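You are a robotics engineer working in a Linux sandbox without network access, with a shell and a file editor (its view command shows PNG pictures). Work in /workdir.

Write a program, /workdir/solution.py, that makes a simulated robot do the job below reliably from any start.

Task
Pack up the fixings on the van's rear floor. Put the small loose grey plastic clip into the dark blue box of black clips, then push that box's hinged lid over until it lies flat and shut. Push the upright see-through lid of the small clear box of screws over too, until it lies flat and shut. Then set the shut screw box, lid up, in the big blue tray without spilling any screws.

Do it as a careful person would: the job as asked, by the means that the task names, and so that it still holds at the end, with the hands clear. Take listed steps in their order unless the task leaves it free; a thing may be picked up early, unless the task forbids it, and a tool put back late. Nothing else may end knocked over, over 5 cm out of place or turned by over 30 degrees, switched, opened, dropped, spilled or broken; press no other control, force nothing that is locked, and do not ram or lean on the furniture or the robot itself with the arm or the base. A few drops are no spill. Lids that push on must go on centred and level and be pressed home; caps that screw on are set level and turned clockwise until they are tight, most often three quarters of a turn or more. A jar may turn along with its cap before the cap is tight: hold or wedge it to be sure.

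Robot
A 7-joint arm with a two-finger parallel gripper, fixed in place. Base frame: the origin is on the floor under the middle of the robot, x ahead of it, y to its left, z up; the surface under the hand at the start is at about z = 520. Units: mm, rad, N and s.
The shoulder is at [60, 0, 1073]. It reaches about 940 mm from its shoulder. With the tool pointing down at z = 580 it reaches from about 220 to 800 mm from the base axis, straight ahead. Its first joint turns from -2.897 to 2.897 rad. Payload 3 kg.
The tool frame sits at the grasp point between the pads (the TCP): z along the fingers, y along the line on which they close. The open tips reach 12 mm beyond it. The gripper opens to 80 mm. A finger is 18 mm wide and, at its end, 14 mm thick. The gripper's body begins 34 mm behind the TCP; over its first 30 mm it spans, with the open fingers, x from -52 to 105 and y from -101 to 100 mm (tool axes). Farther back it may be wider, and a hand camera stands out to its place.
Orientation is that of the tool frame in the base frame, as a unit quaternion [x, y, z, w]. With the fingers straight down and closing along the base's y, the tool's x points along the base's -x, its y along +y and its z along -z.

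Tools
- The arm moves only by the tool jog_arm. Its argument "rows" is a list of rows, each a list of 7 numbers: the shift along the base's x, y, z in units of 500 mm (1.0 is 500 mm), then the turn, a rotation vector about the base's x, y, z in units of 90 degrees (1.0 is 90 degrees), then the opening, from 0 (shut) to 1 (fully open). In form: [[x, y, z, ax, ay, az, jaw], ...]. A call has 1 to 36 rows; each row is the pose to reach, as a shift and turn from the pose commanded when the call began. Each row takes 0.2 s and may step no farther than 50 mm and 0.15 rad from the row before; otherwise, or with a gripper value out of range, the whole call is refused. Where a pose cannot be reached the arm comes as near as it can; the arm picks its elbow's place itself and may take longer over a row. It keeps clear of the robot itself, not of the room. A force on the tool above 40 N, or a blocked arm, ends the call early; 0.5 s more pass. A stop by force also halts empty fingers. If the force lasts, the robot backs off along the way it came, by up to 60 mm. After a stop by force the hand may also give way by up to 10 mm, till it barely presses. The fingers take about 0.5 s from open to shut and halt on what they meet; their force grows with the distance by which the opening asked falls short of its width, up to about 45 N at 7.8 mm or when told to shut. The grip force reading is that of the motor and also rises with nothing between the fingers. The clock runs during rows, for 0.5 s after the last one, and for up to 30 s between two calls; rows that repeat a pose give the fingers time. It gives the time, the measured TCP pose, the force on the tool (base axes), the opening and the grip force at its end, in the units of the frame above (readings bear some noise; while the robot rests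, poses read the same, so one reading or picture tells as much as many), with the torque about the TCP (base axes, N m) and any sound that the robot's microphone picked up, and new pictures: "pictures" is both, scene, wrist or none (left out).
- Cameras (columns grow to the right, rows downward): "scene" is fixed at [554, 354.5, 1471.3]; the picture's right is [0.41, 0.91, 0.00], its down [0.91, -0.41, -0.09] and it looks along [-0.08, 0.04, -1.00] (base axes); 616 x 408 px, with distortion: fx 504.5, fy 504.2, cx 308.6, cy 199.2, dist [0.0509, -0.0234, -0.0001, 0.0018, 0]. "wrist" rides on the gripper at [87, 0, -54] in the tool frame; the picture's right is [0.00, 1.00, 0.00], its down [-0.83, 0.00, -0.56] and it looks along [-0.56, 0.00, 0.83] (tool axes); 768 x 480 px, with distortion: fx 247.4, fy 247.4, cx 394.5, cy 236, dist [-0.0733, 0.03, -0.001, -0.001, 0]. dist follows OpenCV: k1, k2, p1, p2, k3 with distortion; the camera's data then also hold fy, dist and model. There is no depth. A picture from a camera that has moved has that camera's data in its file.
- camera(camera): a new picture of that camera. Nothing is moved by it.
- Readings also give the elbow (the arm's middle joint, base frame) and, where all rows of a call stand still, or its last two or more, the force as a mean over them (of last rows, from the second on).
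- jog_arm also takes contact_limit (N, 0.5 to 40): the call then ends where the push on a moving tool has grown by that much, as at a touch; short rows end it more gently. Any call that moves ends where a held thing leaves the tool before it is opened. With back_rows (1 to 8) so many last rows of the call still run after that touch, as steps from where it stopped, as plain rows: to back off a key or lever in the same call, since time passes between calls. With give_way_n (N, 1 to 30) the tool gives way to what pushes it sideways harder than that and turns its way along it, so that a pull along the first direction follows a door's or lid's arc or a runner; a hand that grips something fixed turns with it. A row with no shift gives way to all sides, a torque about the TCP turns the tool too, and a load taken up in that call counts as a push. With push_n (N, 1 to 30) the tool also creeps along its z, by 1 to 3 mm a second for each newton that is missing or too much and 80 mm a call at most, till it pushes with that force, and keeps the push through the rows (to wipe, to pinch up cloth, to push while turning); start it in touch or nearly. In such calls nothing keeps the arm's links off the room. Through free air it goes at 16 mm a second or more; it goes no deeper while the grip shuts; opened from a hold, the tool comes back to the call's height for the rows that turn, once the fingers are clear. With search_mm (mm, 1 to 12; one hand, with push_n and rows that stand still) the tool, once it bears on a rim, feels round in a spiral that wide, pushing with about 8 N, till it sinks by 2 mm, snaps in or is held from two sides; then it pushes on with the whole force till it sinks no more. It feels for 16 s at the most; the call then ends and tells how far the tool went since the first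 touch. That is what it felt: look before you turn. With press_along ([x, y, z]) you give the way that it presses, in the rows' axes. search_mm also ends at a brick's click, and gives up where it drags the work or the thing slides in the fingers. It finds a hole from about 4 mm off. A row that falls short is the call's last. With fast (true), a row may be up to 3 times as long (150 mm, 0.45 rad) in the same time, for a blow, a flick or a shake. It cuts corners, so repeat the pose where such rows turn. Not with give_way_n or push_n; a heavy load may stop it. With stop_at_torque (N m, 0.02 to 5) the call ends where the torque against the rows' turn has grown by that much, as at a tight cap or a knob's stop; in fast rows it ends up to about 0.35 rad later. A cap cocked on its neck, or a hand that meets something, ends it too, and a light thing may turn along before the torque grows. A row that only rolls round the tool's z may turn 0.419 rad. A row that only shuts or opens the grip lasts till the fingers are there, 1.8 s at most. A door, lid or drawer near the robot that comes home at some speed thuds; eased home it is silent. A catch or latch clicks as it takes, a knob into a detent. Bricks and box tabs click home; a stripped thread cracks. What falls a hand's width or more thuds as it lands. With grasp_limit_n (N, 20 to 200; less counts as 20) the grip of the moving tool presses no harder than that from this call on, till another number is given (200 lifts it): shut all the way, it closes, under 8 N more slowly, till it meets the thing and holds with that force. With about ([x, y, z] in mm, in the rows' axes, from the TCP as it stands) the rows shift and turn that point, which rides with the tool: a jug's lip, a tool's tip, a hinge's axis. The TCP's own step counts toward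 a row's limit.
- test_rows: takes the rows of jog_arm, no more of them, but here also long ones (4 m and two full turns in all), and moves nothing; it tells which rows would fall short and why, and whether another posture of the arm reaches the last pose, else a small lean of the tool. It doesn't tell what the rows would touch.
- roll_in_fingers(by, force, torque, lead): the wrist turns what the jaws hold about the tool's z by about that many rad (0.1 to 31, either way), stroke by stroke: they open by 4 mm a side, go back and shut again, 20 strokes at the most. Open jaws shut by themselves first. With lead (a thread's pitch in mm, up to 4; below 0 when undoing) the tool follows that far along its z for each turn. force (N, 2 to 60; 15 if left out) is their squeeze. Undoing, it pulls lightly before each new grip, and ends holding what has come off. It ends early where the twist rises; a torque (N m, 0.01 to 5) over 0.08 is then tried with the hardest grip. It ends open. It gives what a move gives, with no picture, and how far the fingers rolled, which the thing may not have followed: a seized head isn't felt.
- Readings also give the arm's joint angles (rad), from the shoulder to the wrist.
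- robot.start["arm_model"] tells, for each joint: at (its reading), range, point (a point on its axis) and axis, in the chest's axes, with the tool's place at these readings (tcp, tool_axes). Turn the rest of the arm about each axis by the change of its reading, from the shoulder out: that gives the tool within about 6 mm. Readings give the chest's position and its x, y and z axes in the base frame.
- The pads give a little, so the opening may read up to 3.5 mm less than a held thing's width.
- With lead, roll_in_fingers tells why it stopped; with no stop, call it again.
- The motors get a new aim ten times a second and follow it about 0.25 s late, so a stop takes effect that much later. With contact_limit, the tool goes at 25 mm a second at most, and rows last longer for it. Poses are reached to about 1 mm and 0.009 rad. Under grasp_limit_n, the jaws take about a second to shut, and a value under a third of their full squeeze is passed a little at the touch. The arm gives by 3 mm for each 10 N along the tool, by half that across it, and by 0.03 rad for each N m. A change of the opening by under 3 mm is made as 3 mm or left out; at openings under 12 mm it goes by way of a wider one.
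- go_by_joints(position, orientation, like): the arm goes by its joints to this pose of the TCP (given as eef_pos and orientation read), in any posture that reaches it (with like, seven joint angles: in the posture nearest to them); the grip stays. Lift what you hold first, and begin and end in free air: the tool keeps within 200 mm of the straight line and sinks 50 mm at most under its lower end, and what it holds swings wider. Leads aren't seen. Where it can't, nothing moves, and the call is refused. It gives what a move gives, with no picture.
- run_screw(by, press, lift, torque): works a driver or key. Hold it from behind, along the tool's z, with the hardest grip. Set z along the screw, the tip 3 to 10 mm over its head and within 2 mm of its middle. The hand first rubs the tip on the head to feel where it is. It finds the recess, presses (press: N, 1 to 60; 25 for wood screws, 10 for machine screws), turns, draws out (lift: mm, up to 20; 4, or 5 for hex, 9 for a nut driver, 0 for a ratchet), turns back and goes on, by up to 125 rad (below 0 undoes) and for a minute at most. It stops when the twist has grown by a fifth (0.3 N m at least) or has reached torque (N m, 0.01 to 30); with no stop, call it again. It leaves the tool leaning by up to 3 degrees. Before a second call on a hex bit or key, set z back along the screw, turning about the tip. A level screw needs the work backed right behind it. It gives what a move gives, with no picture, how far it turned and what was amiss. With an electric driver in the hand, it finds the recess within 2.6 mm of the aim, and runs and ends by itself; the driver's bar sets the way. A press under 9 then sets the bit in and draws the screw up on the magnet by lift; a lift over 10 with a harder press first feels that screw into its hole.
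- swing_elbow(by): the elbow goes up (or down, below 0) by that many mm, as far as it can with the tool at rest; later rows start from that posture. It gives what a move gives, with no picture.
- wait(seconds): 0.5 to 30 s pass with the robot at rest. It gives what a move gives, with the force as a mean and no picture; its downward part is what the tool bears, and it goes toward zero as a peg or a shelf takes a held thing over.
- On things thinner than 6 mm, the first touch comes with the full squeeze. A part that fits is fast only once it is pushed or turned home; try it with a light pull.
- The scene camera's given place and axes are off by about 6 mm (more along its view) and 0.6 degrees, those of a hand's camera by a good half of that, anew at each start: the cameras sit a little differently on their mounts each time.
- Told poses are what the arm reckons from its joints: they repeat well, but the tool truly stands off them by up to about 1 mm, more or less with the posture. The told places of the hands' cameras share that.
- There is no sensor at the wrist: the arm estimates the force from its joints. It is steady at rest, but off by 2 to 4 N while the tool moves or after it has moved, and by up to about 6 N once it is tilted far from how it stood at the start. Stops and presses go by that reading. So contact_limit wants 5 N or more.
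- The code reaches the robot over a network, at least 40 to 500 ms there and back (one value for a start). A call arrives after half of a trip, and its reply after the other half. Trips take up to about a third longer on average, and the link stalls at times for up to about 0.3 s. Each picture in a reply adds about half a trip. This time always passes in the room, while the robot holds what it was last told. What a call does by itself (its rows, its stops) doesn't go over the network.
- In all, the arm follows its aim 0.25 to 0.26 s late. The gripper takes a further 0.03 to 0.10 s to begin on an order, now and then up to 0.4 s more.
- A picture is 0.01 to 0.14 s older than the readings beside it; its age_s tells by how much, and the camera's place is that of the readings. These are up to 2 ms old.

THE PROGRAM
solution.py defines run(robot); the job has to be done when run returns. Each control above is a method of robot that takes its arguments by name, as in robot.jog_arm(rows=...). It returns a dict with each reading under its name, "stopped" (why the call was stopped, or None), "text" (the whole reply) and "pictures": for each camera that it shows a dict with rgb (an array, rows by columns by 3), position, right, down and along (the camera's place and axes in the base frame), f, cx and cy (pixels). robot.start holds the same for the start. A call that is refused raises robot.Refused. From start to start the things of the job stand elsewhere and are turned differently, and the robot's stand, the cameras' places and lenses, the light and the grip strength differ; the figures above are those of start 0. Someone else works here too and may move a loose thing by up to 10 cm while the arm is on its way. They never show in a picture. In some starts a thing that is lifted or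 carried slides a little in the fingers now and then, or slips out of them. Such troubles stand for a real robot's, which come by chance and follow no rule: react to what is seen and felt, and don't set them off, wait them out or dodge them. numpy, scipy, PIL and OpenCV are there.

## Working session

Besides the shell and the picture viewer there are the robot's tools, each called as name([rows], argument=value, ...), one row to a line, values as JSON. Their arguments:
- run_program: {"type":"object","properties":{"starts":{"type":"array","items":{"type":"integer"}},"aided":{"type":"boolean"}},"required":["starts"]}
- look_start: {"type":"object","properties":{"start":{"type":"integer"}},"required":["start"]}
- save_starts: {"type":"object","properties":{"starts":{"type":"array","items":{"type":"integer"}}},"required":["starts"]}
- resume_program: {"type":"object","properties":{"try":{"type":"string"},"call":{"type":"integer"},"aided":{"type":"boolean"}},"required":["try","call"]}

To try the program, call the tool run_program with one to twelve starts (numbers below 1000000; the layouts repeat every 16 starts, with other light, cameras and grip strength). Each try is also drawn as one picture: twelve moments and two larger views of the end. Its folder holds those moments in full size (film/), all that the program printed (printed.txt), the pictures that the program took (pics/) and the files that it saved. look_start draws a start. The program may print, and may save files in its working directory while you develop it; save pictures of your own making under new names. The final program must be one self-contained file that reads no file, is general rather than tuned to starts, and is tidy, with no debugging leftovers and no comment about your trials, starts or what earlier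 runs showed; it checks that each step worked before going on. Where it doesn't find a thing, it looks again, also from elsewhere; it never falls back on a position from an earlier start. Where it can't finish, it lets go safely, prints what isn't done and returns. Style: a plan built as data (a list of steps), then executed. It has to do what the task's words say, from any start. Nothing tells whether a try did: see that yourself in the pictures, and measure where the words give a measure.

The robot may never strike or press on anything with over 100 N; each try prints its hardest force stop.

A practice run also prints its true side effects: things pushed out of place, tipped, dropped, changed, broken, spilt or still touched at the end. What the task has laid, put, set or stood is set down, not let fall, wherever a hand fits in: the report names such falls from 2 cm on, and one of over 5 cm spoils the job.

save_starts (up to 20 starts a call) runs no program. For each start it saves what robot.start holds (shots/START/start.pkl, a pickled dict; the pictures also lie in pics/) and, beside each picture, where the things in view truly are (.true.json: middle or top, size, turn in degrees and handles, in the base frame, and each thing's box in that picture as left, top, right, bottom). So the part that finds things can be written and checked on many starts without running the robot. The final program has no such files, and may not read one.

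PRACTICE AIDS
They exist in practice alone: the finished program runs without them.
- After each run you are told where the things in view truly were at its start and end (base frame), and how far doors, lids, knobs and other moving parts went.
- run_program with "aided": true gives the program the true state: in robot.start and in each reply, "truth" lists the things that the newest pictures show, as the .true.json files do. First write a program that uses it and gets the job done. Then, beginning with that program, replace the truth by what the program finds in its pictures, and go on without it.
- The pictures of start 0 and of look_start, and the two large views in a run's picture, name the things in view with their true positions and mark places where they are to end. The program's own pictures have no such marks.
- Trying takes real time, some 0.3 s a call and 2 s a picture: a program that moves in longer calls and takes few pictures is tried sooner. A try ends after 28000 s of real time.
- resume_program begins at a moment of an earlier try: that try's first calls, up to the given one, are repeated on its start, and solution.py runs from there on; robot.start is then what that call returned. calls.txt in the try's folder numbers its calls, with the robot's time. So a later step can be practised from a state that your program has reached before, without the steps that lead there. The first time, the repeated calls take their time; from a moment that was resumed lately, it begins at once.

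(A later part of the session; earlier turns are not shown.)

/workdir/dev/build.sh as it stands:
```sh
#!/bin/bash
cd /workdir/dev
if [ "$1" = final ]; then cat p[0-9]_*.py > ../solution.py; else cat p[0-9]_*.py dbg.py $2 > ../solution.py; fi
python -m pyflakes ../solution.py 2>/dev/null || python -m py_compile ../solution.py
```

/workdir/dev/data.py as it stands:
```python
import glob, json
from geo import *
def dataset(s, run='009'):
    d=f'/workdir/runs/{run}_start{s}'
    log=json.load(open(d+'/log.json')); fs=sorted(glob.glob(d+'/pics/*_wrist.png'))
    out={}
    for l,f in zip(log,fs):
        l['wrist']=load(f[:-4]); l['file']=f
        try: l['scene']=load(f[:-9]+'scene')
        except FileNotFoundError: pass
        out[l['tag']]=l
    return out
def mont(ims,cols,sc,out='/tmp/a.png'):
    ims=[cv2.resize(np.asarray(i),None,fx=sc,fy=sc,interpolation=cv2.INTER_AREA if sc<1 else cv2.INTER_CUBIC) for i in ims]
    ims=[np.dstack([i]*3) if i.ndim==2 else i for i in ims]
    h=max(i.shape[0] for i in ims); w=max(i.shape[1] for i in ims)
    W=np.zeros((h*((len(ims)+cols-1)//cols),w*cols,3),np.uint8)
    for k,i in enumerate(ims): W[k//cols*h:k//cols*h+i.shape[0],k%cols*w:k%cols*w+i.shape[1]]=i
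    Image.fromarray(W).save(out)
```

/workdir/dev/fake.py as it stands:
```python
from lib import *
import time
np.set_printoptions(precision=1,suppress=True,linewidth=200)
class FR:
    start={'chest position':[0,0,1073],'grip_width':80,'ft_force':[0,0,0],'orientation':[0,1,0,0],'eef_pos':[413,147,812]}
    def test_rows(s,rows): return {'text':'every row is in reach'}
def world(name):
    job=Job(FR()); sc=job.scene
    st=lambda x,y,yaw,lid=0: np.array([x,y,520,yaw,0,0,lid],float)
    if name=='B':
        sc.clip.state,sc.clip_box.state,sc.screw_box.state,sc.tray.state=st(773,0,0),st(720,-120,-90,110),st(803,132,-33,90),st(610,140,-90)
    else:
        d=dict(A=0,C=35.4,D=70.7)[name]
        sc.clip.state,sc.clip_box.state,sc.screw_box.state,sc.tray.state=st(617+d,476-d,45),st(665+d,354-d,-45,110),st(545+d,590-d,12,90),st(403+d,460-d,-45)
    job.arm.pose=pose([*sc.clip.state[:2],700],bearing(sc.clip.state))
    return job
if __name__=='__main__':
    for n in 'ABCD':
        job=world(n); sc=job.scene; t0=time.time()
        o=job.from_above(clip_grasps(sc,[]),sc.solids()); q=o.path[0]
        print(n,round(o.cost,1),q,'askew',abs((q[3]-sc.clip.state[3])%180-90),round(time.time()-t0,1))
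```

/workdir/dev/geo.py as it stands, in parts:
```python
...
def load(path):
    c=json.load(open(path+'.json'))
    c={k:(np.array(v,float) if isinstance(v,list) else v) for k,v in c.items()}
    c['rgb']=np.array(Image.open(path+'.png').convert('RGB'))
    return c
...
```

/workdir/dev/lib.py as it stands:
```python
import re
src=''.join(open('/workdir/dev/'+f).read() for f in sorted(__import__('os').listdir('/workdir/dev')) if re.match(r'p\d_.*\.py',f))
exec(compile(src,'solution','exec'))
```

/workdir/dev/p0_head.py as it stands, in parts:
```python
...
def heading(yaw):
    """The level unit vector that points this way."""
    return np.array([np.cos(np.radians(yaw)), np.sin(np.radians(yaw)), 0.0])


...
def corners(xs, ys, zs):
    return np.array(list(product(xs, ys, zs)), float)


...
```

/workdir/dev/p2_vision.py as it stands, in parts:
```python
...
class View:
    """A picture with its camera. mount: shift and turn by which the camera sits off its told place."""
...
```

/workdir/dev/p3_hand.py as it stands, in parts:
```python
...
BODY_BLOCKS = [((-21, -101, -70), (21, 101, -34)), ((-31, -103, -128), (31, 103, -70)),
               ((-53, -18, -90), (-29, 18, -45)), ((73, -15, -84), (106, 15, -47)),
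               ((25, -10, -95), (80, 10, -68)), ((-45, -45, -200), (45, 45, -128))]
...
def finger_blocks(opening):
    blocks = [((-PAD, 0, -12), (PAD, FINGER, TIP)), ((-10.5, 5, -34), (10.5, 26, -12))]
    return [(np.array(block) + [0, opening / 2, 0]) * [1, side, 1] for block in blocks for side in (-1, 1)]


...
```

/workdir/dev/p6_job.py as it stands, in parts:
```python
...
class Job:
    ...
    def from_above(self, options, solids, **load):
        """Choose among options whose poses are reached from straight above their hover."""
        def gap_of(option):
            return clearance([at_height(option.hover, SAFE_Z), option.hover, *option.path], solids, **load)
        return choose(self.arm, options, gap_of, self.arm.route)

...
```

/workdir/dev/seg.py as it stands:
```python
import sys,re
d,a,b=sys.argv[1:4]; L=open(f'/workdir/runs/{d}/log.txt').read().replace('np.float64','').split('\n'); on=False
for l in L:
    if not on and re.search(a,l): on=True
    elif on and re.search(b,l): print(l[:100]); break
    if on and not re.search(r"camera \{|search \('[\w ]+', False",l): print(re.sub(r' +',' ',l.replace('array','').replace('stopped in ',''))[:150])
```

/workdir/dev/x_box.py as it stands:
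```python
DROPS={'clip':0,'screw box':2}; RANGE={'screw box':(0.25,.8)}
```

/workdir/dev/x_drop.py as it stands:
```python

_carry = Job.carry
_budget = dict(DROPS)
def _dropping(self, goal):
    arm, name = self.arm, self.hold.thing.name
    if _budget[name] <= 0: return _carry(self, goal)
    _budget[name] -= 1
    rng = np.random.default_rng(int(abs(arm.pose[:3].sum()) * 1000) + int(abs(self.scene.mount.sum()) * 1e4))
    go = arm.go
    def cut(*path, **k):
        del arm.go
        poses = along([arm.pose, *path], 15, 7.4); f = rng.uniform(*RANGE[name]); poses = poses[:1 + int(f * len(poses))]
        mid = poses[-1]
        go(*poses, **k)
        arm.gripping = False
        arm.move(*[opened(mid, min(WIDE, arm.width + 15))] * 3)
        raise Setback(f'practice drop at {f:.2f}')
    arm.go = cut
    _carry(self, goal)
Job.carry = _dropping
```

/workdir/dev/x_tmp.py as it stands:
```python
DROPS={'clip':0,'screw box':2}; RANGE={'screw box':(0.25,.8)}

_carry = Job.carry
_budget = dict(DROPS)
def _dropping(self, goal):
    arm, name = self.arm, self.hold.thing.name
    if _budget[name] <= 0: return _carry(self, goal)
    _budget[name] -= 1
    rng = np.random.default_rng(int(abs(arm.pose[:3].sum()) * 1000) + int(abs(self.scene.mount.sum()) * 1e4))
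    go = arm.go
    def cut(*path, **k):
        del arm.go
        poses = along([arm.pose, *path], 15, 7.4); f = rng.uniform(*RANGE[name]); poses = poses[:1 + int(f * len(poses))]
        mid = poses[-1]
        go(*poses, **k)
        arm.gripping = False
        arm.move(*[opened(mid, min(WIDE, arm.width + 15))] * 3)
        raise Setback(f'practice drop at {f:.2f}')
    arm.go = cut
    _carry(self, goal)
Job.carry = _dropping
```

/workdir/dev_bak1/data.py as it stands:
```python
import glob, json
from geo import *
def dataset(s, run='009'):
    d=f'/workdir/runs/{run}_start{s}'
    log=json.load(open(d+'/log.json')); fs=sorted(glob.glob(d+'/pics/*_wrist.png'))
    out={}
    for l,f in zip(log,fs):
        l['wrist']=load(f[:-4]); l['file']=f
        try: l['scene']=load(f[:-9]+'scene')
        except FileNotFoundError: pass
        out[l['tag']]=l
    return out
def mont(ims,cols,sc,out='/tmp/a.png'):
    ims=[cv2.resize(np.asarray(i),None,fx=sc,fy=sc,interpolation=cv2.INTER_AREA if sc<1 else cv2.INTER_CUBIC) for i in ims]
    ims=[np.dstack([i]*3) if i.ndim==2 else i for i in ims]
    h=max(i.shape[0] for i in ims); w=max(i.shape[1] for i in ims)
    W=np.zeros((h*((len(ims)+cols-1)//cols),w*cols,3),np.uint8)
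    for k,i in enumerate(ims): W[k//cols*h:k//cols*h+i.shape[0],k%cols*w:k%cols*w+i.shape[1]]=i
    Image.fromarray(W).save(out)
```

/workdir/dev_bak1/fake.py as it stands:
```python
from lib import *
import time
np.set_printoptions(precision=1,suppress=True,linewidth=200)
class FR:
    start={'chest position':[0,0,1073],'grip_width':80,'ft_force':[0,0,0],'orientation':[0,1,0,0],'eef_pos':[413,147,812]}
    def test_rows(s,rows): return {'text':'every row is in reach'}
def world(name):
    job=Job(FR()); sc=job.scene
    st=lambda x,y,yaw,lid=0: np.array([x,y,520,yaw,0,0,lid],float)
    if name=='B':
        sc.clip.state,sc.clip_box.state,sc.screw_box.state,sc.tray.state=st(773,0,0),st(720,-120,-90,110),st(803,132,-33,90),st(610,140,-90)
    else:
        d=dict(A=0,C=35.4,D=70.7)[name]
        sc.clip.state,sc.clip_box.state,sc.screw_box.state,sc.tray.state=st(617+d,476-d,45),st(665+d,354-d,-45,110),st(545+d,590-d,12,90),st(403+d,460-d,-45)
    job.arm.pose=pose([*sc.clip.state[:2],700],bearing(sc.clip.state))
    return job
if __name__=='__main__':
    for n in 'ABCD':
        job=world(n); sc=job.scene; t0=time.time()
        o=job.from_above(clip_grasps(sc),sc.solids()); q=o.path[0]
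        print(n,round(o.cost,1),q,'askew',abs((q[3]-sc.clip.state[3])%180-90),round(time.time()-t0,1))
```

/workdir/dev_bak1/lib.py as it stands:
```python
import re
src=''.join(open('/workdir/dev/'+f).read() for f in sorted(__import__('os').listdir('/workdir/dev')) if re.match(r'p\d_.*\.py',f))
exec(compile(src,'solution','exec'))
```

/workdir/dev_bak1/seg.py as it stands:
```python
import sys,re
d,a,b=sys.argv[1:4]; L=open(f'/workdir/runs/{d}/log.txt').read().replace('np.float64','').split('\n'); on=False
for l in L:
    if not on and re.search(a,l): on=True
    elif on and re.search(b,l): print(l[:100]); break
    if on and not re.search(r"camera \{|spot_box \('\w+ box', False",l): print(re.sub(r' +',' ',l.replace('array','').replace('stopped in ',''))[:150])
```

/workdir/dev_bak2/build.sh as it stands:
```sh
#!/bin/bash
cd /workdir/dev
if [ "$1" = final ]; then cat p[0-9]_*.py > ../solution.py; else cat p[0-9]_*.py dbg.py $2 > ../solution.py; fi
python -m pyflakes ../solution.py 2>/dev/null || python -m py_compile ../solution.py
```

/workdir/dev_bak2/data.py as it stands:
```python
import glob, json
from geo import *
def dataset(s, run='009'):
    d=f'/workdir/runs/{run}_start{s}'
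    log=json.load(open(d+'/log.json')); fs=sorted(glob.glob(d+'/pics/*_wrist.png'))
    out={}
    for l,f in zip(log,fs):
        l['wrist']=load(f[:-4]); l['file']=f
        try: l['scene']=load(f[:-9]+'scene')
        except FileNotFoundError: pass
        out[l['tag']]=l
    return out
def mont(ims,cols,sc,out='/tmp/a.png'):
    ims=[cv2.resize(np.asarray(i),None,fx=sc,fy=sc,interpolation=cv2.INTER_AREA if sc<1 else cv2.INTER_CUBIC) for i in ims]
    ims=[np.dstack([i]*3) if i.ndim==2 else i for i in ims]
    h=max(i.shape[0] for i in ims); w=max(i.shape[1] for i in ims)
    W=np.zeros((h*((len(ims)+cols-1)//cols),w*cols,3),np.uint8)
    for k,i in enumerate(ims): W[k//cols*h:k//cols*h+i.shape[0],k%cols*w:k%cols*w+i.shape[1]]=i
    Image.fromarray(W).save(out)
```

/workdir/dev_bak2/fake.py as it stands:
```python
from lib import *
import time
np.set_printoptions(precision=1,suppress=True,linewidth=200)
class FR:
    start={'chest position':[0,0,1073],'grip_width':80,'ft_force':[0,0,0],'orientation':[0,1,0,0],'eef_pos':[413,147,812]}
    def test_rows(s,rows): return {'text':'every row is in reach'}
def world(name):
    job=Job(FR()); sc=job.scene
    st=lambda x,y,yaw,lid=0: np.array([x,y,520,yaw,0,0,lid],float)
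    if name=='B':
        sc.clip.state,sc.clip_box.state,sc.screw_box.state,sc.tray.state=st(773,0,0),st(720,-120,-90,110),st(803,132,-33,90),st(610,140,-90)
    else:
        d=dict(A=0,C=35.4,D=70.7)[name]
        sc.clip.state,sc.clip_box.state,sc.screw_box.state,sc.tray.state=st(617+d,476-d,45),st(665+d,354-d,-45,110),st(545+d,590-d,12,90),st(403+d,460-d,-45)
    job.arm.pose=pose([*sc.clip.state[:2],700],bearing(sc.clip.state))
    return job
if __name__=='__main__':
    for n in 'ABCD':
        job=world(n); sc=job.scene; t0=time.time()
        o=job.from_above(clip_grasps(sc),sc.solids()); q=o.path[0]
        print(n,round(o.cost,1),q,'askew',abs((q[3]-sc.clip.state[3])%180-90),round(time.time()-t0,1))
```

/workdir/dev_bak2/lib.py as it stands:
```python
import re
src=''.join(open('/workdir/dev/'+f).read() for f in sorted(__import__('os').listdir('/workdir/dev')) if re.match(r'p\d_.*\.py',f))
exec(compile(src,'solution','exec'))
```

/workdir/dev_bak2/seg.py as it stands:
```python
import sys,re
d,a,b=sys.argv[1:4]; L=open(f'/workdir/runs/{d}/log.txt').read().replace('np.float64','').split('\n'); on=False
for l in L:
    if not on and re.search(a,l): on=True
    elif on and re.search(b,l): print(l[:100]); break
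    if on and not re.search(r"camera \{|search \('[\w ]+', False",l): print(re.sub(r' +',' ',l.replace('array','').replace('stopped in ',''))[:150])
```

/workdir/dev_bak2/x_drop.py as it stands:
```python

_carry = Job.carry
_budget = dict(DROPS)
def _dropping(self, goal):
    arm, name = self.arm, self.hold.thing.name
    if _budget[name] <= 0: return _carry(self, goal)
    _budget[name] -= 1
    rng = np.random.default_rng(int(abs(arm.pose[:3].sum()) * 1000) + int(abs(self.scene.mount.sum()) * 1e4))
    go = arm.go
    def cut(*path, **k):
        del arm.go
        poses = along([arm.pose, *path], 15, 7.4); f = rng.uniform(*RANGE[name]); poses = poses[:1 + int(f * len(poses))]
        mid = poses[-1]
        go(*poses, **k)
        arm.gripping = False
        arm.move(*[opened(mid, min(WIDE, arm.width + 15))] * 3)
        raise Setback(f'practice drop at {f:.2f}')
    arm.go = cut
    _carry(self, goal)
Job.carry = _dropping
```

run_program(starts=[5], aided=true)

```text
start 5: the program ran to its end; ended at 267 s after 184 calls; force stops 2, the hardest at 43 N; side effects: box screw tipped; picture: runs/023_start5/film.png
truly, at the start (base frame, mm): curtain clip middle [617.0, 476.0, 523.0], turned -45.0 degrees; clip box middle [665.0, 354.0, 543.0], turned -45.0 degrees; clip box lid middle [709.0, 399.0, 612.0], turned to 110.0 degrees (shut 0.0, open 110.0); screw box lid middle [538.0, 625.0, 585.0], turned to 90.0 degrees (shut 0.0, open 150.0); screw box middle [545.0, 591.0, 535.0], turned 12.0 degrees; bonded parts tray top [403.0, 460.0, 523.0], turned -45.0 degrees; trim clip middle [626.0, 355.0, 534.0], turned -45.0 degrees; insulating tape middle [679.0, 170.0, 529.0], turned -45.0 degrees; trim clip middle [646.0, 335.0,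 534.0], turned -45.0 degrees; trim clip middle [667.0, 317.0, 534.0], turned -45.0 degrees; bonded parts tray middle [403.0, 460.0, 535.0], turned -45.0 degrees; trim clip middle [646.0, 372.0, 534.0], turned -45.0 degrees; trim clip middle [663.0, 356.0, 534.0], turned -45.0 degrees; trim clip middle [684.0, 336.0, 534.0], turned -45.0 degrees; trim clip middle [662.0, 391.0, 534.0], turned -45.0 degrees; trim clip middle [684.0, 369.0, 534.0], turned -45.0 degrees
truly, at the end (base frame, mm): clip box middle [665.0, 354.0, 543.0], turned -45.0 degrees; clip box lid middle [664.0, 353.0, 568.0], turned to -0.0 degrees (shut 0.0, open 110.0); screw box lid middle [406.0, 465.0, 556.0], turned to -0.0 degrees (shut 0.0, open 150.0); screw box middle [406.0, 465.0, 539.0], turned 13.0 degrees; bonded parts tray top [400.0, 460.0, 523.0], turned -45.0 degrees; screw middle [422.0, 456.0, 549.0], turned -173.0 degrees; screw middle [432.0, 486.0, 549.0], turned -167.0 degrees; screw middle [444.0, 452.0, 549.0], turned -14.0 degrees; screw middle [414.0, 453.0, 543.0], turned -93.0 degrees; screw middle [425.0, 452.0, 543.0], turned -93.0 degrees; screw middle [431.0, 453.0, 543.0], turned 87.0 degrees; screw middle [442.0, 456.0, 543.0], turned -93.0 degrees; screw middle [382.0, 432.0, 540.0], turned -167.0 degrees; screw middle [363.0, 482.0, 539.0], turned 14.0 degrees; screw middle [387.0, 442.0, 536.0], turned -21.0 degrees; screw middle [367.0, 452.0, 535.0], turned -47.0 degrees
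truly, parts that move: clip box lid turns from 0 (shut) to 110 (open) degrees: 110 at the start, -0 to 110 on the way, -0 at the end; screw box lid turns from 0 (shut) to 150 (open) degrees: 90 at the start, -0 to 90 on the way, -0 at the end
Setback at "set the screw box in the tray": the arm was stopped (stopped in row 9: the held thing left the tool; the commanded pose is now the measured one)
Setback at "set the screw box in the tray": practice drop at 0.68
```

```bash
cd /workdir/dev; python seg.py 023_start5 "Done: shut the screw" 'NOTHING' | grep -v "search ('clip\|search ('tray" | cut -c1-128 | head -90
```

```text
## Done: shut the screw box's lid
 84 t133 jog7 [401.7 454.5 699.3] F [-1.2 0.1 -1.1] w 79.9 
 search ('screw box', True, ([544.9, 592.2, 520. , 12. , 0. , 0. , 1.9])) (0.0s)
 87 t136 jog7 [545.7 590.4 700.4] F [-3. -1.3 -0.5] w 79.9 
 search ('screw box', True, ([545.4, 592.1, 520. , 11.9, 0. , 0. , 3. ])) (0.4s)
 choose box_grasps ((9.3), ([539.5, 590.8, 579. , 191.9, 24.5, 5.2, 80. ]), (12.3), (4.9)) (0.6s)
 90 t141 jog17 [539.4 590.6 592. ] F [-2.2 -1.8 0.6] w 79.9 
 spot ('screw box', True, ([545.3, 592. , 520. , 12. , 0. , 0. , 2.4])) (0.1s)
 92 t145 jog12 {'contact': 12} [539.5 591. 547.2] F [-0.2 0.2 1.6] w 79.9 
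 93 t146 jog4 {'grasp_l': 40} [539.4 590.9 547. ] F [-2. 0.5 0.4] w 66.2 
 choose box_set_downs (0.0, ([395.9, 457.4, 550. , 191.6, 24.2, 5. , 80. ]), (22.7), (140.0)) (0.0s)
 96 t150 jog9 [478.6 536.2 596.4] F [-1.7 -2. 1. ] w 0.0 row 9: the held thing left the tool click
 TRUTH screw box ([495.0, 571.0, 552.0], 13.0, 17)
## Setback at "set the screw box in the tray": the arm was stopped (row 9: the held thing left the tool; the commanded pose is n
 97 t151 jog1 [479. 536.1 596.3] F [-1.5 -1.8 0.9] w 0.0 
 98 t153 jog4 [478.8 536.1 595.2] F [-1.6 -2.1 0.8] w 14.1 
 99 t155 jog7 [478.8 535.6 695.5] F [-1.7 -1. 2.5] w 14.1 
 101 t157 jog6 [404.9 460.1 700.3] F [-2. 0.4 0.1] w 79.9 
 TRUTH bonded parts tray ([400.0, 459.0, 535.0], -45.0, 0)
 104 t161 jog14 [485.9 534.2 699.8] F [-0.7 -1.1 -0.8] w 79.9 
 search ('screw box', True, ([497.4, 587.2, 520. , 5. , 0. , 0. , 3.5])) (0.5s)
 107 t163 jog3 [501.6 534.5 695.3] F [-1. -0.2 1.7] w 79.9 
 110 t166 jog9 [541.2 556.2 694.5] F [-1. -1.7 -0.4] w 79.9 
 113 t171 jog16 [459.8 549.4 695.2] F [-0.2 -0.7 -0.4] w 79.9 
 measure_leaning ('screw box', True, ([491.8, 569.7, 537.8, 14.7, -11.3, -11.2, 2.3])) (2.7s)
 choose box_grasps ((5.4), ([501.5, 579.3, 585.9, 15.7, 3.3, -7.3, 80. ]), (8.8), (4.1)) (0.4s)
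 116 t176 jog9 [504.2 582.3 599.2] F [ 0.6 -1.2 -0.4] w 79.9 
 spot ('screw box', True, ([492.4, 570.8, 537.8, 14.9, -11.3, -11.2, 0.7])) (0.1s)
 118 t179 jog12 {'contact': 12} [495.1 574. 554. ] F [-2.6 -0.7 -0.3] w 79.9 
 119 t181 jog4 {'grasp_l': 40} [495.2 574.2 554.4] F [-1.5 -0.3 -0.8] w 65.9 
 TRUTH screw box ([494.0, 573.0, 552.0], 14.0, 16)
 choose box_set_downs (0.0, ([399.7, 460. , 540.2, 14.7, 14.6, 3.8, 80. ]), (8.0), (131.5)) (0.0s)
 122 t184 jog10 [428.9 494.9 579.7] F [-1.3 -2.3 -0.1] w 65.9 
 TRUTH screw box ([429.0, 495.0, 577.0], 15.0, 1)
 123 t185 jog3 [427.8 494.1 578.3] F [-2.5 -1.2 1.1] w 79.9 
 TRUTH screw box ([424.0, 492.0, 553.0], 13.0, 16)
## Setback at "set the screw box in the tray": practice drop at 0.68
 124 t186 jog1 [427.8 494.1 578.3] F [-2.5 -1.3 1.1] w 79.9 
 125 t187 jog4 [427.8 494.1 578.3] F [-2.6 -1.4 1. ] w 79.9 
 126 t190 jog8 [427.6 493.6 695. ] F [-3. -0.6 -0.3] w 79.9 
 128 t191 jog5 [397.6 459.9 700.1] F [-1.4 -0.2 1.4] w 79.9 
 search ('screw box', True, ([421.7, 495.3, 523. , 16.1, 0. , 0. , 2.8])) (0.0s)
 131 t196 jog15 [422.8 491.6 699.8] F [-0.7 -0.9 -1.4] w 79.9 
 search ('screw box', True, ([419.5, 496.2, 523. , 18.1, 0. , 0. , 8.9])) (0.5s)
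 134 t198 jog4 [435.5 446.3 695.5] F [-0.4 0.1 0.7] w 79.9 
 137 t201 jog9 [469.2 476.1 694.4] F [-2. -0.8 0.7] w 79.9 
 140 t206 jog16 [391. 451.8 695.5] F [-2.4 0.5 1.7] w 79.9 
 measure_leaning ('screw box', True, ([428. , 493.9, 538.2, 13. , 15. , 3.5, 2.8])) (2.3s)
 choose box_grasps ((4.7), ([415. , 490.8, 586.4, 13. , 15. , 3.5, 80. ]), (14.9), (118.2)) (0.3s)
 143 t211 jog11 [412.2 490.2 598.7] F [-0.7 -2.6 -0.4] w 79.9 
 spot ('screw box', True, ([428.1, 494.8, 538.2, 13. , 15. , 3.5, 2.8])) (0.1s)
 145 t214 jog13 {'contact': 12} [423.1 493.1 555.5] F [-0.9 -0.4 0.2] w 79.9 
 146 t216 jog4 {'grasp_l': 40} [423. 493.1 555.6] F [-1.8 -0.4 1. ] w 65.5 
 choose box_set_downs (0.0, ([399.6, 459.5, 541.2, 13.1, -0.2, -0.1, 80. ]), (32.4), (125.2)) (0.0s)
 149 t218 jog6 [399.8 459.4 580.5] F [-0.9 -1.5 -3.9] w 65.5 
 TRUTH screw box ([400.0, 459.0, 577.0], 13.0, 1)
 150 t223 jog22 {'contact': 5} [399.8 459.6 558.5] F [-1.6 -3. -1. ] w 65.5 
 TRUTH screw box ([400.0, 459.0, 555.0], 13.0, 1)
 151 t228 jog22 {'contact': 5} [399.5 460. 542.1] F [-2. -0.5 1.1] w 65.5 row 20: TOUCH 
 TRUTH screw box ([399.0, 460.0, 539.0], 13.0, 0)
 152 t230 jog4 [399.5 460. 542.1] F [-1.4 -1. 1. ] w 79.5 
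 153 t231 jog5 [399.4 459.5 592.3] F [-2.7 -0.3 -0.4] w 79.5 
 155 t235 jog16 [400.6 457.8 699.4] F [-2.6 -1.7 -1. ] w 79.5 
 search ('screw box', True, ([399.2, 460.5, 523. , 13.2, 0. , 0. , 3.7])) (0.3s)
 choose lid_presses ((0.0), ([404.4, 438.4, 568.3, 103.2, 0. , 0. , 0. ]), (52.3), (154.5)) (0.0s)
 158 t238 jog5 [404.2 439.2 608.9] F [-2.5 -0.6 -1. ] w 0.0 
 spot ('screw box', True, ([398.9, 460.7, 523. , 13.3, 0. , 0. , 2.7])) (0.1s)
 160 t240 jog9 {'contact': 12} [404.5 437.9 577.6] F [-2.1 0.7 3.2] w 0.0 
 161 t242 jog13 {'contact': 5} [404.5 437.9 572.5] F [-2.9 -2.7 -0.1] w 0.0 row 7: TOUCH 
 162 t243 jog1 [404.3 437.6 571.3] F [-4.1 0.5 0.3] w 0.0 
 163 t244 jog1 [403.9 437.8 569.4] F [-1.8 -0.5 -0.9] w 0.0 
 164 t245 jog1 [404.1 437.9 569. ] F [-0.8 -0.2 1.4] w 0.0 
 165 t246 jog1 [404.1 437.9 568.9] F [-1.7 -1.3 5.1] w 0.0 
 166 t247 jog1 [404.3 438.1 568.9] F [-2.3 -1.9 7.3] w 0.0 
 167 t248 jog1 [405.1 438.9 568.8] F [-4.1 -3.6 12.7] w 0.0 
 168 t248 jog1 [405.3 438.9 568.7] F [-3.9 -2.6 14.1] w 0.0 
 169 t249 jog1 [405.5 439.2 568.6] F [-5.5 -4.3 19. ] w 0.0 
 170 t250 jog1 [405.7 439.5 568.6] F [-4.2 -4.2 20.7] w 0.0 
 TRUTH screw box ([401.0, 461.0, 539.0], 13.0, 0)
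 171 t251 jog1 [405.9 439.9 568.5] F [-5.9 -6. 25.7] w 0.0 
 172 t252 jog1 [406.2 440.3 568.4] F [-6.3 -6.5 27.9] w 0.0 
 173 t252 jog1 [406.5 440.6 568.3] F [-5.3 -4.6 29.1] w 0.0 
 TRUTH screw box ([402.0, 463.0, 539.0], 13.0, 0)
 174 t253 jog1 [406.9 441. 568.4] F [-6.5 -6.3 34.4] w 0.0 
 175 t254 jog1 [407.2 441.3 568.3] F [-5.5 -6.1 35.8] w 0.0 
 176 t255 jog1 [407.1 442.1 569. ] F [-3.5 -3.3 5.3] w 0.4 row 1: the force on the tool passed its limit at 43 N (the readings a
 TRUTH screw box ([406.0, 465.0, 539.0], 13.0, 0)
 177 t257 jog4 [407.5 441.6 602.4] F [-1. -0.4 1.9] w 0.0 
 178 t259 jog7 {'contact': 12} [404.2 438.9 576.8] F [-1. -0.6 0.7] w 0.0 
 179 t262 jog15 {'contact': 5} [404.5 438.9 568.9] F [-2.6 -0.1 1.5] w 0.0 row 12: TOUCH 
```

```bash
cd /workdir/dev; echo "DROPS={'clip':0,'screw box':1}; RANGE={'screw box':(0.15,.85)}" > x_box.py; cat x_box.py x_drop.py > x_tmp.py; ./build.sh dbg x_tmp.py
```

```text
(no output)
```

run_program(starts=[1,4,2,7], aided=true)

```text
start 1: the program ran to its end; ended at 294 s after 201 calls; force stops 1, the hardest at 41 N; side effects: none; picture: runs/024_start1/film.png
truly, at the start (base frame, mm): curtain clip middle [773.0, 0.0, 523.0], turned -90.0 degrees; clip box middle [720.0, -120.0, 543.0], turned -90.0 degrees; clip box lid middle [784.0, -120.0, 612.0], turned to 110.0 degrees (shut 0.0, open 110.0); screw box lid middle [822.0, 161.0, 585.0], turned to 90.0 degrees (shut 0.0, open 150.0); screw box middle [803.0, 132.0, 535.0], turned -33.0 degrees; bonded parts tray top [610.0, 140.0, 523.0], turned -90.0 degrees; bonded parts tray middle [610.0, 140.0, 535.0], turned -90.0 degrees; trim clip middle [694.0, -92.0, 534.0], turned -90.0 degrees; trim clip middle [693.0, -120.0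, 534.0], turned -90.0 degrees; trim clip middle [695.0, -148.0, 534.0], turned -90.0 degrees; trim clip middle [720.0, -94.0, 534.0], turned -90.0 degrees; trim clip middle [720.0, -117.0, 534.0], turned -90.0 degrees; insulating tape middle [600.0, -260.0, 529.0], turned -90.0 degrees; trim clip middle [721.0, -146.0, 534.0], turned -90.0 degrees; trim clip middle [745.0, -91.0, 534.0], turned -90.0 degrees; trim clip middle [745.0, -123.0, 534.0], turned -90.0 degrees
truly, at the end (base frame, mm): clip box middle [721.0, -120.0, 543.0], turned -90.0 degrees; clip box lid middle [719.0, -120.0, 568.0], turned to -0.0 degrees (shut 0.0, open 110.0); screw box lid middle [615.0, 138.0, 556.0], turned to -0.0 degrees (shut 0.0, open 150.0); screw box middle [615.0, 138.0, 539.0], turned -35.0 degrees; bonded parts tray top [612.0, 140.0, 523.0], turned -90.0 degrees; screw middle [602.0, 135.0, 549.0], turned 145.0 degrees; screw middle [611.0, 122.0, 549.0], turned 145.0 degrees; screw middle [620.0, 122.0, 549.0], turned -35.0 degrees; screw middle [608.0, 117.0, 549.0], turned 145.0 degrees; screw middle [593.0, 134.0, 549.0], turned -35.0 degrees; screw middle [605.0, 112.0, 549.0], turned 145.0 degrees; screw middle [590.0, 129.0, 549.0], turned -35.0 degrees; screw middle [587.0, 125.0, 549.0], turned 145.0 degrees; screw middle [586.0, 151.0, 549.0], turned -60.0 degrees; screw middle [578.0, 152.0, 549.0], turned 115.0 degrees; screw middle [574.0, 146.0, 549.0], turned 118.0 degrees
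truly, parts that move: clip box lid turns from 0 (shut) to 110 (open) degrees: 110 at the start, -0 to 110 on the way, -0 at the end; screw box lid turns from 0 (shut) to 150 (open) degrees: 90 at the start, -0 to 90 on the way, -0 at the end
Setback at "set the screw box in the tray": practice drop at 0.68
Setback at "set the screw box in the tray": the lid of the screw box is not shut

start 4: the program ran to its end; ended at 109 s after 62 calls; force stops 0; side effects: none; picture: runs/024_start4/film.png
truly, at the start (base frame, mm): curtain clip middle [688.0, 405.0, 523.0], turned -45.0 degrees; clip box middle [735.0, 283.0, 543.0], turned -45.0 degrees; clip box lid middle [780.0, 328.0, 612.0], turned to 110.0 degrees (shut 0.0, open 110.0); screw box lid middle [609.0, 554.0, 585.0], turned to 90.0 degrees (shut 0.0, open 150.0); screw box middle [616.0, 520.0, 535.0], turned 12.0 degrees; bonded parts tray top [474.0, 389.0, 523.0], turned -45.0 degrees; bonded parts tray middle [474.0, 389.0, 535.0], turned -45.0 degrees
truly, at the end (base frame, mm): curtain clip middle [717.0, 496.0, 523.0], turned -48.0 degrees; clip box middle [735.0, 283.0, 543.0], turned -45.0 degrees; clip box lid middle [780.0, 328.0, 612.0], turned to 110.0 degrees (shut 0.0, open 110.0); screw box lid middle [609.0, 554.0, 585.0], turned to 90.0 degrees (shut 0.0, open 150.0); screw box middle [616.0, 520.0, 535.0], turned 12.0 degrees; bonded parts tray top [474.0, 389.0, 523.0], turned -45.0 degrees; screw middle [656.0, 508.0, 545.0], turned 10.0 degrees; screw middle [653.0, 521.0, 545.0], turned -167.0 degrees; screw middle [632.0, 503.0, 545.0], turned -165.0 degrees; screw middle [656.0, 514.0, 539.0], turned -77.0 degrees; screw middle [629.0, 516.0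, 545.0], turned -172.0 degrees; screw middle [650.0, 534.0, 545.0], turned 14.0 degrees; screw middle [646.0, 512.0, 539.0], turned 97.0 degrees; screw middle [635.0, 509.0, 539.0], turned 108.0 degrees; screw middle [656.0, 508.0, 533.0], turned 16.0 degrees; screw middle [626.0, 529.0, 545.0], turned -165.0 degrees
truly, parts that move: clip box lid turns from 0 (shut) to 110 (open) degrees: 110 at the start, 110 to 110 on the way, 110 at the end; screw box lid turns from 0 (shut) to 150 (open) degrees: 90 at the start, 90 to 90 on the way, 90 at the end
Setback at "put the clip into the clip box": the hand cannot get at the clip
Setback at "put the clip into the clip box": the hand cannot get at the clip
Setback at "put the clip into the clip box": the hand cannot get at the clip
Setback at "put the clip into the clip box": the hand cannot get at the clip
Setback at "put the clip into the clip box": the hand cannot get at the clip
Setback at "put the clip into the clip box": the hand cannot get at the clip
Setback at "put the clip into the clip box": the hand cannot get at the clip
Setback at "put the clip into the clip box": the hand cannot get at the clip
Not done: put the clip into the clip box; shut the clip box's lid; shut the screw box's lid; set the screw box in the tray; take the hand away

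start 2: the program ran to its end; ended at 110 s after 59 calls; force stops 0; side effects: none; picture: runs/024_start2/film.png
truly, at the start (base frame, mm): curtain clip middle [653.0, 441.0, 523.0], turned -45.0 degrees; clip box middle [700.0, 318.0, 543.0], turned -45.0 degrees; clip box lid middle [745.0, 363.0, 612.0], turned to 110.0 degrees (shut 0.0, open 110.0); screw box lid middle [573.0, 589.0, 585.0], turned to 90.0 degrees (shut 0.0, open 150.0); screw box middle [580.0, 555.0, 535.0], turned 12.0 degrees; bonded parts tray top [438.0, 424.0, 523.0], turned -45.0 degrees
truly, at the end (base frame, mm): curtain clip middle [741.0, 449.0, 523.0], turned -47.0 degrees; clip box middle [700.0, 318.0, 543.0], turned -45.0 degrees; clip box lid middle [745.0, 363.0, 612.0], turned to 110.0 degrees (shut 0.0, open 110.0); screw box lid middle [573.0, 589.0, 585.0], turned to 90.0 degrees (shut 0.0, open 150.0); screw box middle [580.0, 555.0, 535.0], turned 12.0 degrees; bonded parts tray top [438.0, 424.0, 523.0], turned -45.0 degrees; trim clip middle [697.0, 356.0, 534.0], turned -45.0 degrees; trim clip middle [681.0, 337.0, 534.0], turned -45.0 degrees; trim clip middle [719.0, 334.0, 534.0], turned -45.0 degrees; trim clip middle [698.0, 321.0, 534.0], turned -45.0 degrees; screw middle [620.0, 544.0, 545.0], turned 10.0 degrees; trim clip middle [736.0, 317.0, 534.0], turned -45.0 degrees; trim clip middle [662.0, 319.0, 534.0], turned -45.0 degrees; screw middle [621.0, 550.0, 539.0], turned -76.0 degrees; screw middle [617.0, 557.0, 545.0], turned -167.0 degrees; screw middle [596.0, 539.0, 545.0], turned -165.0 degrees
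truly, parts that move: clip box lid turns from 0 (shut) to 110 (open) degrees: 110 at the start, 110 to 110 on the way, 110 at the end; screw box lid turns from 0 (shut) to 150 (open) degrees: 90 at the start, 90 to 90 on the way, 90 at the end
Setback at "put the clip into the clip box": the hand cannot get at the clip
Setback at "put the clip into the clip box": the hand cannot get at the clip
Setback at "put the clip into the clip box": the hand cannot get at the clip
Setback at "put the clip into the clip box": the hand cannot get at the clip
Setback at "put the clip into the clip box": the hand cannot get at the clip
Setback at "put the clip into the clip box": the hand cannot get at the clip
Setback at "put the clip into the clip box": the hand cannot get at the clip
Setback at "put the clip into the clip box": the hand cannot get at the clip
Not done: put the clip into the clip box; shut the clip box's lid; shut the screw box's lid; set the screw box in the tray; take the hand away

start 7: the program ran to its end; ended at 262 s after 155 calls; force stops 2, the hardest at 40 N; side effects: none; picture: runs/024_start7/film.png
truly, at the start (base frame, mm): curtain clip middle [617.0, 476.0, 523.0], turned -45.0 degrees; clip box middle [665.0, 354.0, 543.0], turned -45.0 degrees; clip box lid middle [709.0, 399.0, 612.0], turned to 110.0 degrees (shut 0.0, open 110.0); screw box lid middle [538.0, 625.0, 585.0], turned to 90.0 degrees (shut 0.0, open 150.0); screw box middle [545.0, 591.0, 535.0], turned 12.0 degrees; bonded parts tray top [403.0, 460.0, 523.0], turned -45.0 degrees; bonded parts tray middle [403.0, 460.0, 535.0], turned -45.0 degrees; screw middle [513.0, 564.0, 545.0], turned -164.0 degrees; screw middle [510.0, 577.0, 545.0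], turned -174.0 degrees; screw middle [510.0, 569.0, 539.0], turned -79.0 degrees; screw middle [508.0, 589.0, 545.0], turned -174.0 degrees; screw middle [505.0, 602.0, 545.0], turned 8.0 degrees; screw middle [504.0, 596.0, 539.0], turned -78.0 degrees; screw middle [537.0, 569.0, 545.0], turned -163.0 degrees; screw middle [534.0, 582.0, 545.0], turned 7.0 degrees; screw middle [532.0, 595.0, 545.0], turned 12.0 degrees
truly, at the end (base frame, mm): clip box middle [665.0, 354.0, 543.0], turned -45.0 degrees; clip box lid middle [664.0, 353.0, 568.0], turned to -0.0 degrees (shut 0.0, open 110.0); screw box lid middle [402.0, 462.0, 556.0], turned to 0.0 degrees (shut 0.0, open 150.0); screw box middle [402.0, 462.0, 539.0], turned 11.0 degrees; bonded parts tray top [403.0, 460.0, 523.0], turned -45.0 degrees; screw middle [414.0, 453.0, 549.0], turned -172.0 degrees; screw middle [390.0, 446.0, 549.0], turned -162.0 degrees; screw middle [408.0, 482.0, 549.0], turned -175.0 degrees; screw middle [386.0, 479.0, 549.0], turned 18.0 degrees; screw middle [438.0, 453.0, 549.0], turned -1.0 degrees; screw middle [366.0, 446.0, 549.0], turned -166.0 degrees; screw middle [369.0, 438.0, 549.0], turned -149.0 degrees; screw middle [430.0, 488.0, 549.0], turned -168.0 degrees; screw middle [362.0, 473.0, 549.0], turned 8.0 degrees; bonded parts tray middle [403.0, 460.0, 535.0], turned -45.0 degrees
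truly, parts that move: clip box lid turns from 0 (shut) to 110 (open) degrees: 110 at the start, -0 to 110 on the way, -0 at the end; screw box lid turns from 0 (shut) to 150 (open) degrees: 90 at the start, -0 to 90 on the way, 0 at the end
Setback at "set the screw box in the tray": practice drop at 0.23
```

```bash
cd /workdir/dev; for s in 4 2; do python seg.py 024_start$s "Done: find" 'Setback' | grep -v "search (" | cut -c1-128 | head -16; done; python - <<'E'
import pickle,numpy as np
np.set_printoptions(precision=3,suppress=True)
s=pickle.load(open('/workdir/shots/0/start.pkl','rb')); m=s['arm_model']
print(m if not isinstance(m,dict) else {k:v for k,v in m.items() if k!='joints'})
for j in m['joints']: print(j)
E
```

```text
## Done: find the tray and the boxes
 11 t20 jog6 [701. 428.5 700.8] F [0.8 0. 0.8] w 79.9 
 spot_clip (True, ([688.2, 405.6, 520. , 45. , 0. , 0. , 0. ])) (0.6s)
 choose clip_grasps ((3.6), ([688.2, 405.6, 535.5, 159. , 29.9, -11.5, 51.4]), (3.2), (3.1)) (1.8s)
 choose clip_grasps ((3.6), ([688.2, 405.6, 535.5, 159. , 29.9, -11.5, 51.4]), (3.2), (3.1)) (1.9s)
 15 t30 jog20 [688.3 406. 575.5] F [-1.3 0.6 -1.9] w 51.0 
 TRUTH curtain clip ([706.0, 460.0, 523.0], -46.0, 0)
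 TRUTH curtain clip ([707.0, 465.0, 523.0], -46.0, 0)
 speck []
 spot_clip (False, ([688.2, 405.6, 520. , 45. , 0. , 0. , 0. ])) (0.7s)
 spot ('clip', False, ([688.2, 405.6, 520. , 45. , 0. , 0. , 0. ])) (0.7s)
 TRUTH curtain clip ([717.0, 496.0, 523.0], -48.0, 0)
 18 t33 jog9 [653.4 418.3 699.6] F [1.5 1.1 0.6] w 79.9 
 spot_clip (True, ([716.1, 496.6, 520. , 45. , 0. , 0. , 0. ])) (0.6s)
 choose clip_grasps None (1.5s)
## Setback at "put the clip into the clip box": the hand cannot get at the clip
## Done: find the tray and the boxes
 11 t22 jog6 [666.4 462.2 700.6] F [ 1.4 -0.2 -0.7] w 80.1 
 spot_clip (True, ([653.4, 439.5, 520. , 45. , 0. , 0. , 0. ])) (0.7s)
 choose clip_grasps ((3.5), ([654.6, 439.1, 534. , -15. , 11.6, -3.1, 51.5]), (7.9), (1.5)) (1.4s)
 choose clip_grasps ((3.5), ([654.6, 439.1, 534. , -15. , 11.6, -3.1, 51.5]), (7.9), (1.5)) (1.4s)
 15 t31 jog14 [654. 439.1 573.3] F [1.3 1.7 0. ] w 51.0 
 TRUTH curtain clip ([711.0, 446.0, 523.0], -51.0, 0)
 TRUTH curtain clip ([741.0, 449.0, 523.0], -47.0, 0)
 spot_clip (True, ([740.4, 445.5, 520. , 33. , 0. , 0. , 0. ])) (0.6s)
 spot ('clip', True, ([740.4, 445.5, 520. , 33. , 0. , 0. , 0. ])) (0.7s)
 choose clip_grasps None (1.7s)
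## Setback at "put the clip into the clip box": the hand cannot get at the clip
{'at': [0.38799, 0.14172, 0.00576, 2.77019, -0.00332, 0.22794, 0.39654], 'range': [[-2.86234, 2.86234], [-1.72788, 1.72788], [-2.86234, 2.86234], [0.10472, 3.03687], [-2.86234, 2.86234], [-0.57596, 3.12414], [-3.64774, 2.07694]], 'point': [[60.0, 0.0, 0.0], [60.0, 0.0, 0.0], [101.3, 16.9, 312.8], [176.7, 48.2, 301.2], [331.6, 112.8, -53.9], [331.6, 112.8, -53.9], [412.9, 146.9, -160.8]], 'axis': [[0.0, 0.0, 1.0], [-0.3783, 0.9257, 0.0], [0.1308, 0.0534, 0.99], [-0.3835, 0.9235, 0.0008], [0.21, 0.0881, -0.9737], [-0.3864, 0.9223, 0.0001], [0.0016, 0.0008, -1.0]], 'slides': [False, False, False, False, False, False, False], 'tcp': [413.1, 147.0, -260.8], 'tool_axes': [[-1.0, -0.0003, -0.0016], [-0.0003, 1.0, 0.0008], [0.0016, 0.0008, -1.0]]}Traceback (most recent call last):
  File "<stdin>", line 5, in <module>
KeyError: 'joints'
```

View /workdir/runs/024_start2/film.png

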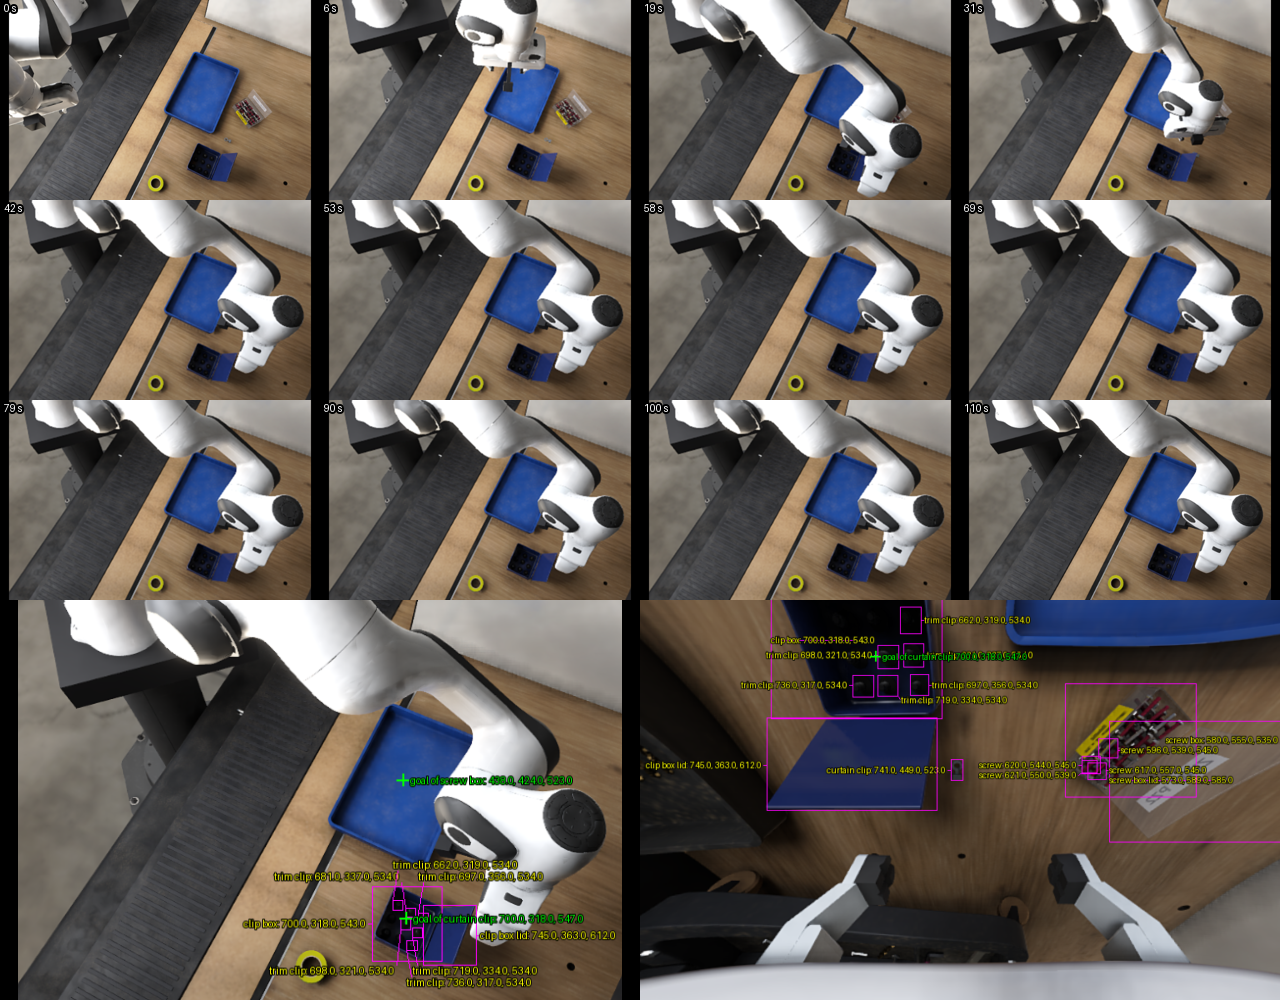

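```bash
cd /workdir/dev; cat > t_reach.py <<'E'
from lib import *
import pickle
from scipy.optimize import minimize
np.set_printoptions(precision=2,suppress=True)
m=pickle.load(open('/workdir/shots/0/start.pkl','rb'))['arm_model']
P,A,q0=np.array(m['point']),np.array(m['axis']),np.array(m['at']); A/=np.linalg.norm(A,axis=1)[:,None]
def fk(q):
    R=np.array(m['tool_axes']).T; p=np.array(m['tcp'],float)
    for i in range(6,-1,-1):
        T=Rotation.from_rotvec(A[i]*(q[i]-q0[i])).as_matrix(); p=P[i]+T@(p-P[i]); R=T@R
    return p+[0,0,1073],R
hand=np.vstack([corners(*zip(*b)) for b in BODY_BLOCKS]+[corners(*zip(*b)) for b in finger_blocks(80)])
rng=np.random.default_rng(0)
for name,pt,zmax in (('outer tip corner',[9.5,54,12.3],524),('outer tip corner',[-9.5,54,12.3],524),('outer tip corner z526',[9.5,54,12.3],526),('inner tip corner',[9.5,40,12.3],524),('tip end middle',[0,47,12.3],526),('body corner',[21,101,-34],524),('camera',[106,15,-47],524)):
    best=None
    for k in range(40):
        x=np.array([0,1.7,0,.5,0,2,0])+rng.normal(0,1,7)*[0,.1,.5,.2,1,.5,2]
        W=lambda q:(lambda p,R:(p+R@pt,hand@R.T+p))(*fk(q))
        r=minimize(lambda q:-np.hypot(*(W(q)[0][:2]-[60,0]))/100,x,bounds=m['range'],method='SLSQP',
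            constraints=[{'type':'ineq','fun':lambda q:(lambda a,h:np.r_[zmax-a[2],h[:,2]-520]/100)(*W(q))}])
        if r.success and (best is None or r.fun<best.fun): best=r
    p,R=fk(best.x); print(name,round(-best.fun*100,1),best.x,'lean',np.degrees(np.arccos(-R[2,2])).round(0))
E
python t_reach.py
```

```text
outer tip corner 799.0 [ 0.    1.73 -0.14  0.69 -0.73  0.48  1.61] lean 32.0
outer tip corner 800.1 [ 0.    1.73 -0.09  0.71  2.09  0.67  1.1 ] lean 64.0
outer tip corner z526 801.1 [ 0.    1.73 -0.14  0.69 -0.74  0.47  1.65] lean 33.0
inner tip corner 788.9 [ 0.    1.73 -0.14  0.7  -0.73  0.43  1.57] lean 32.0
tip end middle 796.3 [0.   1.73 0.13 0.7  0.87 0.43 1.51] lean 35.0
body corner 795.8 [ 0.    1.73  0.09  0.71 -2.35  0.94  1.86] lean 82.0
camera 790.0 [ 0.    1.73 -0.05  0.75  2.79  1.06 -3.36] lean 96.0
```

```bash
cd /workdir/dev; rm -f /tmp/a.png; cat > t_tmp.py <<'E'
from data import *
from fake import *
ims=[]
for run,n,k in (('024_start2','C',-1),('024_start2','C',2),('022_start17','B',-1)):
    fs=sorted(glob.glob(f'/workdir/runs/{run}/pics/*_wrist.png')); sc=world(n).scene
    v=View(load(fs[k][:-4])); yaw=sc.clip_box.state[3]; c=sc.clip.state[:3]+60*heading(yaw)+40*heading(yaw+90)
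    (im,),g=v.from_above([v.camera['rgb']],c,280,yaw); im=np.ascontiguousarray((255*(np.clip(im,0,255)/255)**.6).astype(np.uint8)[::-1])
    for t in range(-200,341,100):
        cv2.line(im,(t-60+280,0),(t-60+280,560),(255,255,0),1); cv2.putText(im,str(t),(t+222,555),0,.4,(255,0,0))
        cv2.line(im,(0,280-(t-40)),(560,280-(t-40)),(255,255,0),1); cv2.putText(im,str(t),(0,318-t),0,.4,(255,0,0))
    ims.append(im)
mont(ims,3,.9)
E
python t_tmp.py; python - <<'E'
import json,glob
seen={}
for f in glob.glob('/workdir/shots/1/pics/*.true.json'):
    for t in (lambda j: j if isinstance(j,list) else j.get('things',j))(json.load(open(f))):
        if 'screw' != t['name'] and t['name'] not in seen: seen[t['name']]={k:v for k,v in t.items() if k in('centre','middle','top','size','yaw')}
for k,v in seen.items(): print(k,v)
E
```

```text
curtain clip {'centre': [773.0, 0.0, 523.0], 'size': [14.0, 26.0, 6.0], 'yaw': -90.0}
clip box {'centre': [720.0, -120.0, 543.0], 'size': [100.0, 90.0, 46.0], 'yaw': -90.0}
clip box lid {'centre': [784.0, -120.0, 612.0]}
screw box lid {'centre': [822.0, 161.0, 585.0]}
screw box {'centre': [803.0, 132.0, 535.0], 'size': [104.0, 66.0, 30.0], 'yaw': -33.0}
bonded parts tray {'top': [610.0, 140.0, 523.0], 'size': [280.0, 180.0], 'yaw': -90.0}
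trim clip {'centre': [694.0, -92.0, 534.0], 'size': [18.0, 18.0, 20.0], 'yaw': -90.0}
insulating tape {'centre': [600.0, -260.0, 529.0], 'size': [54.0, 51.0, 19.0], 'yaw': -90.0}
```

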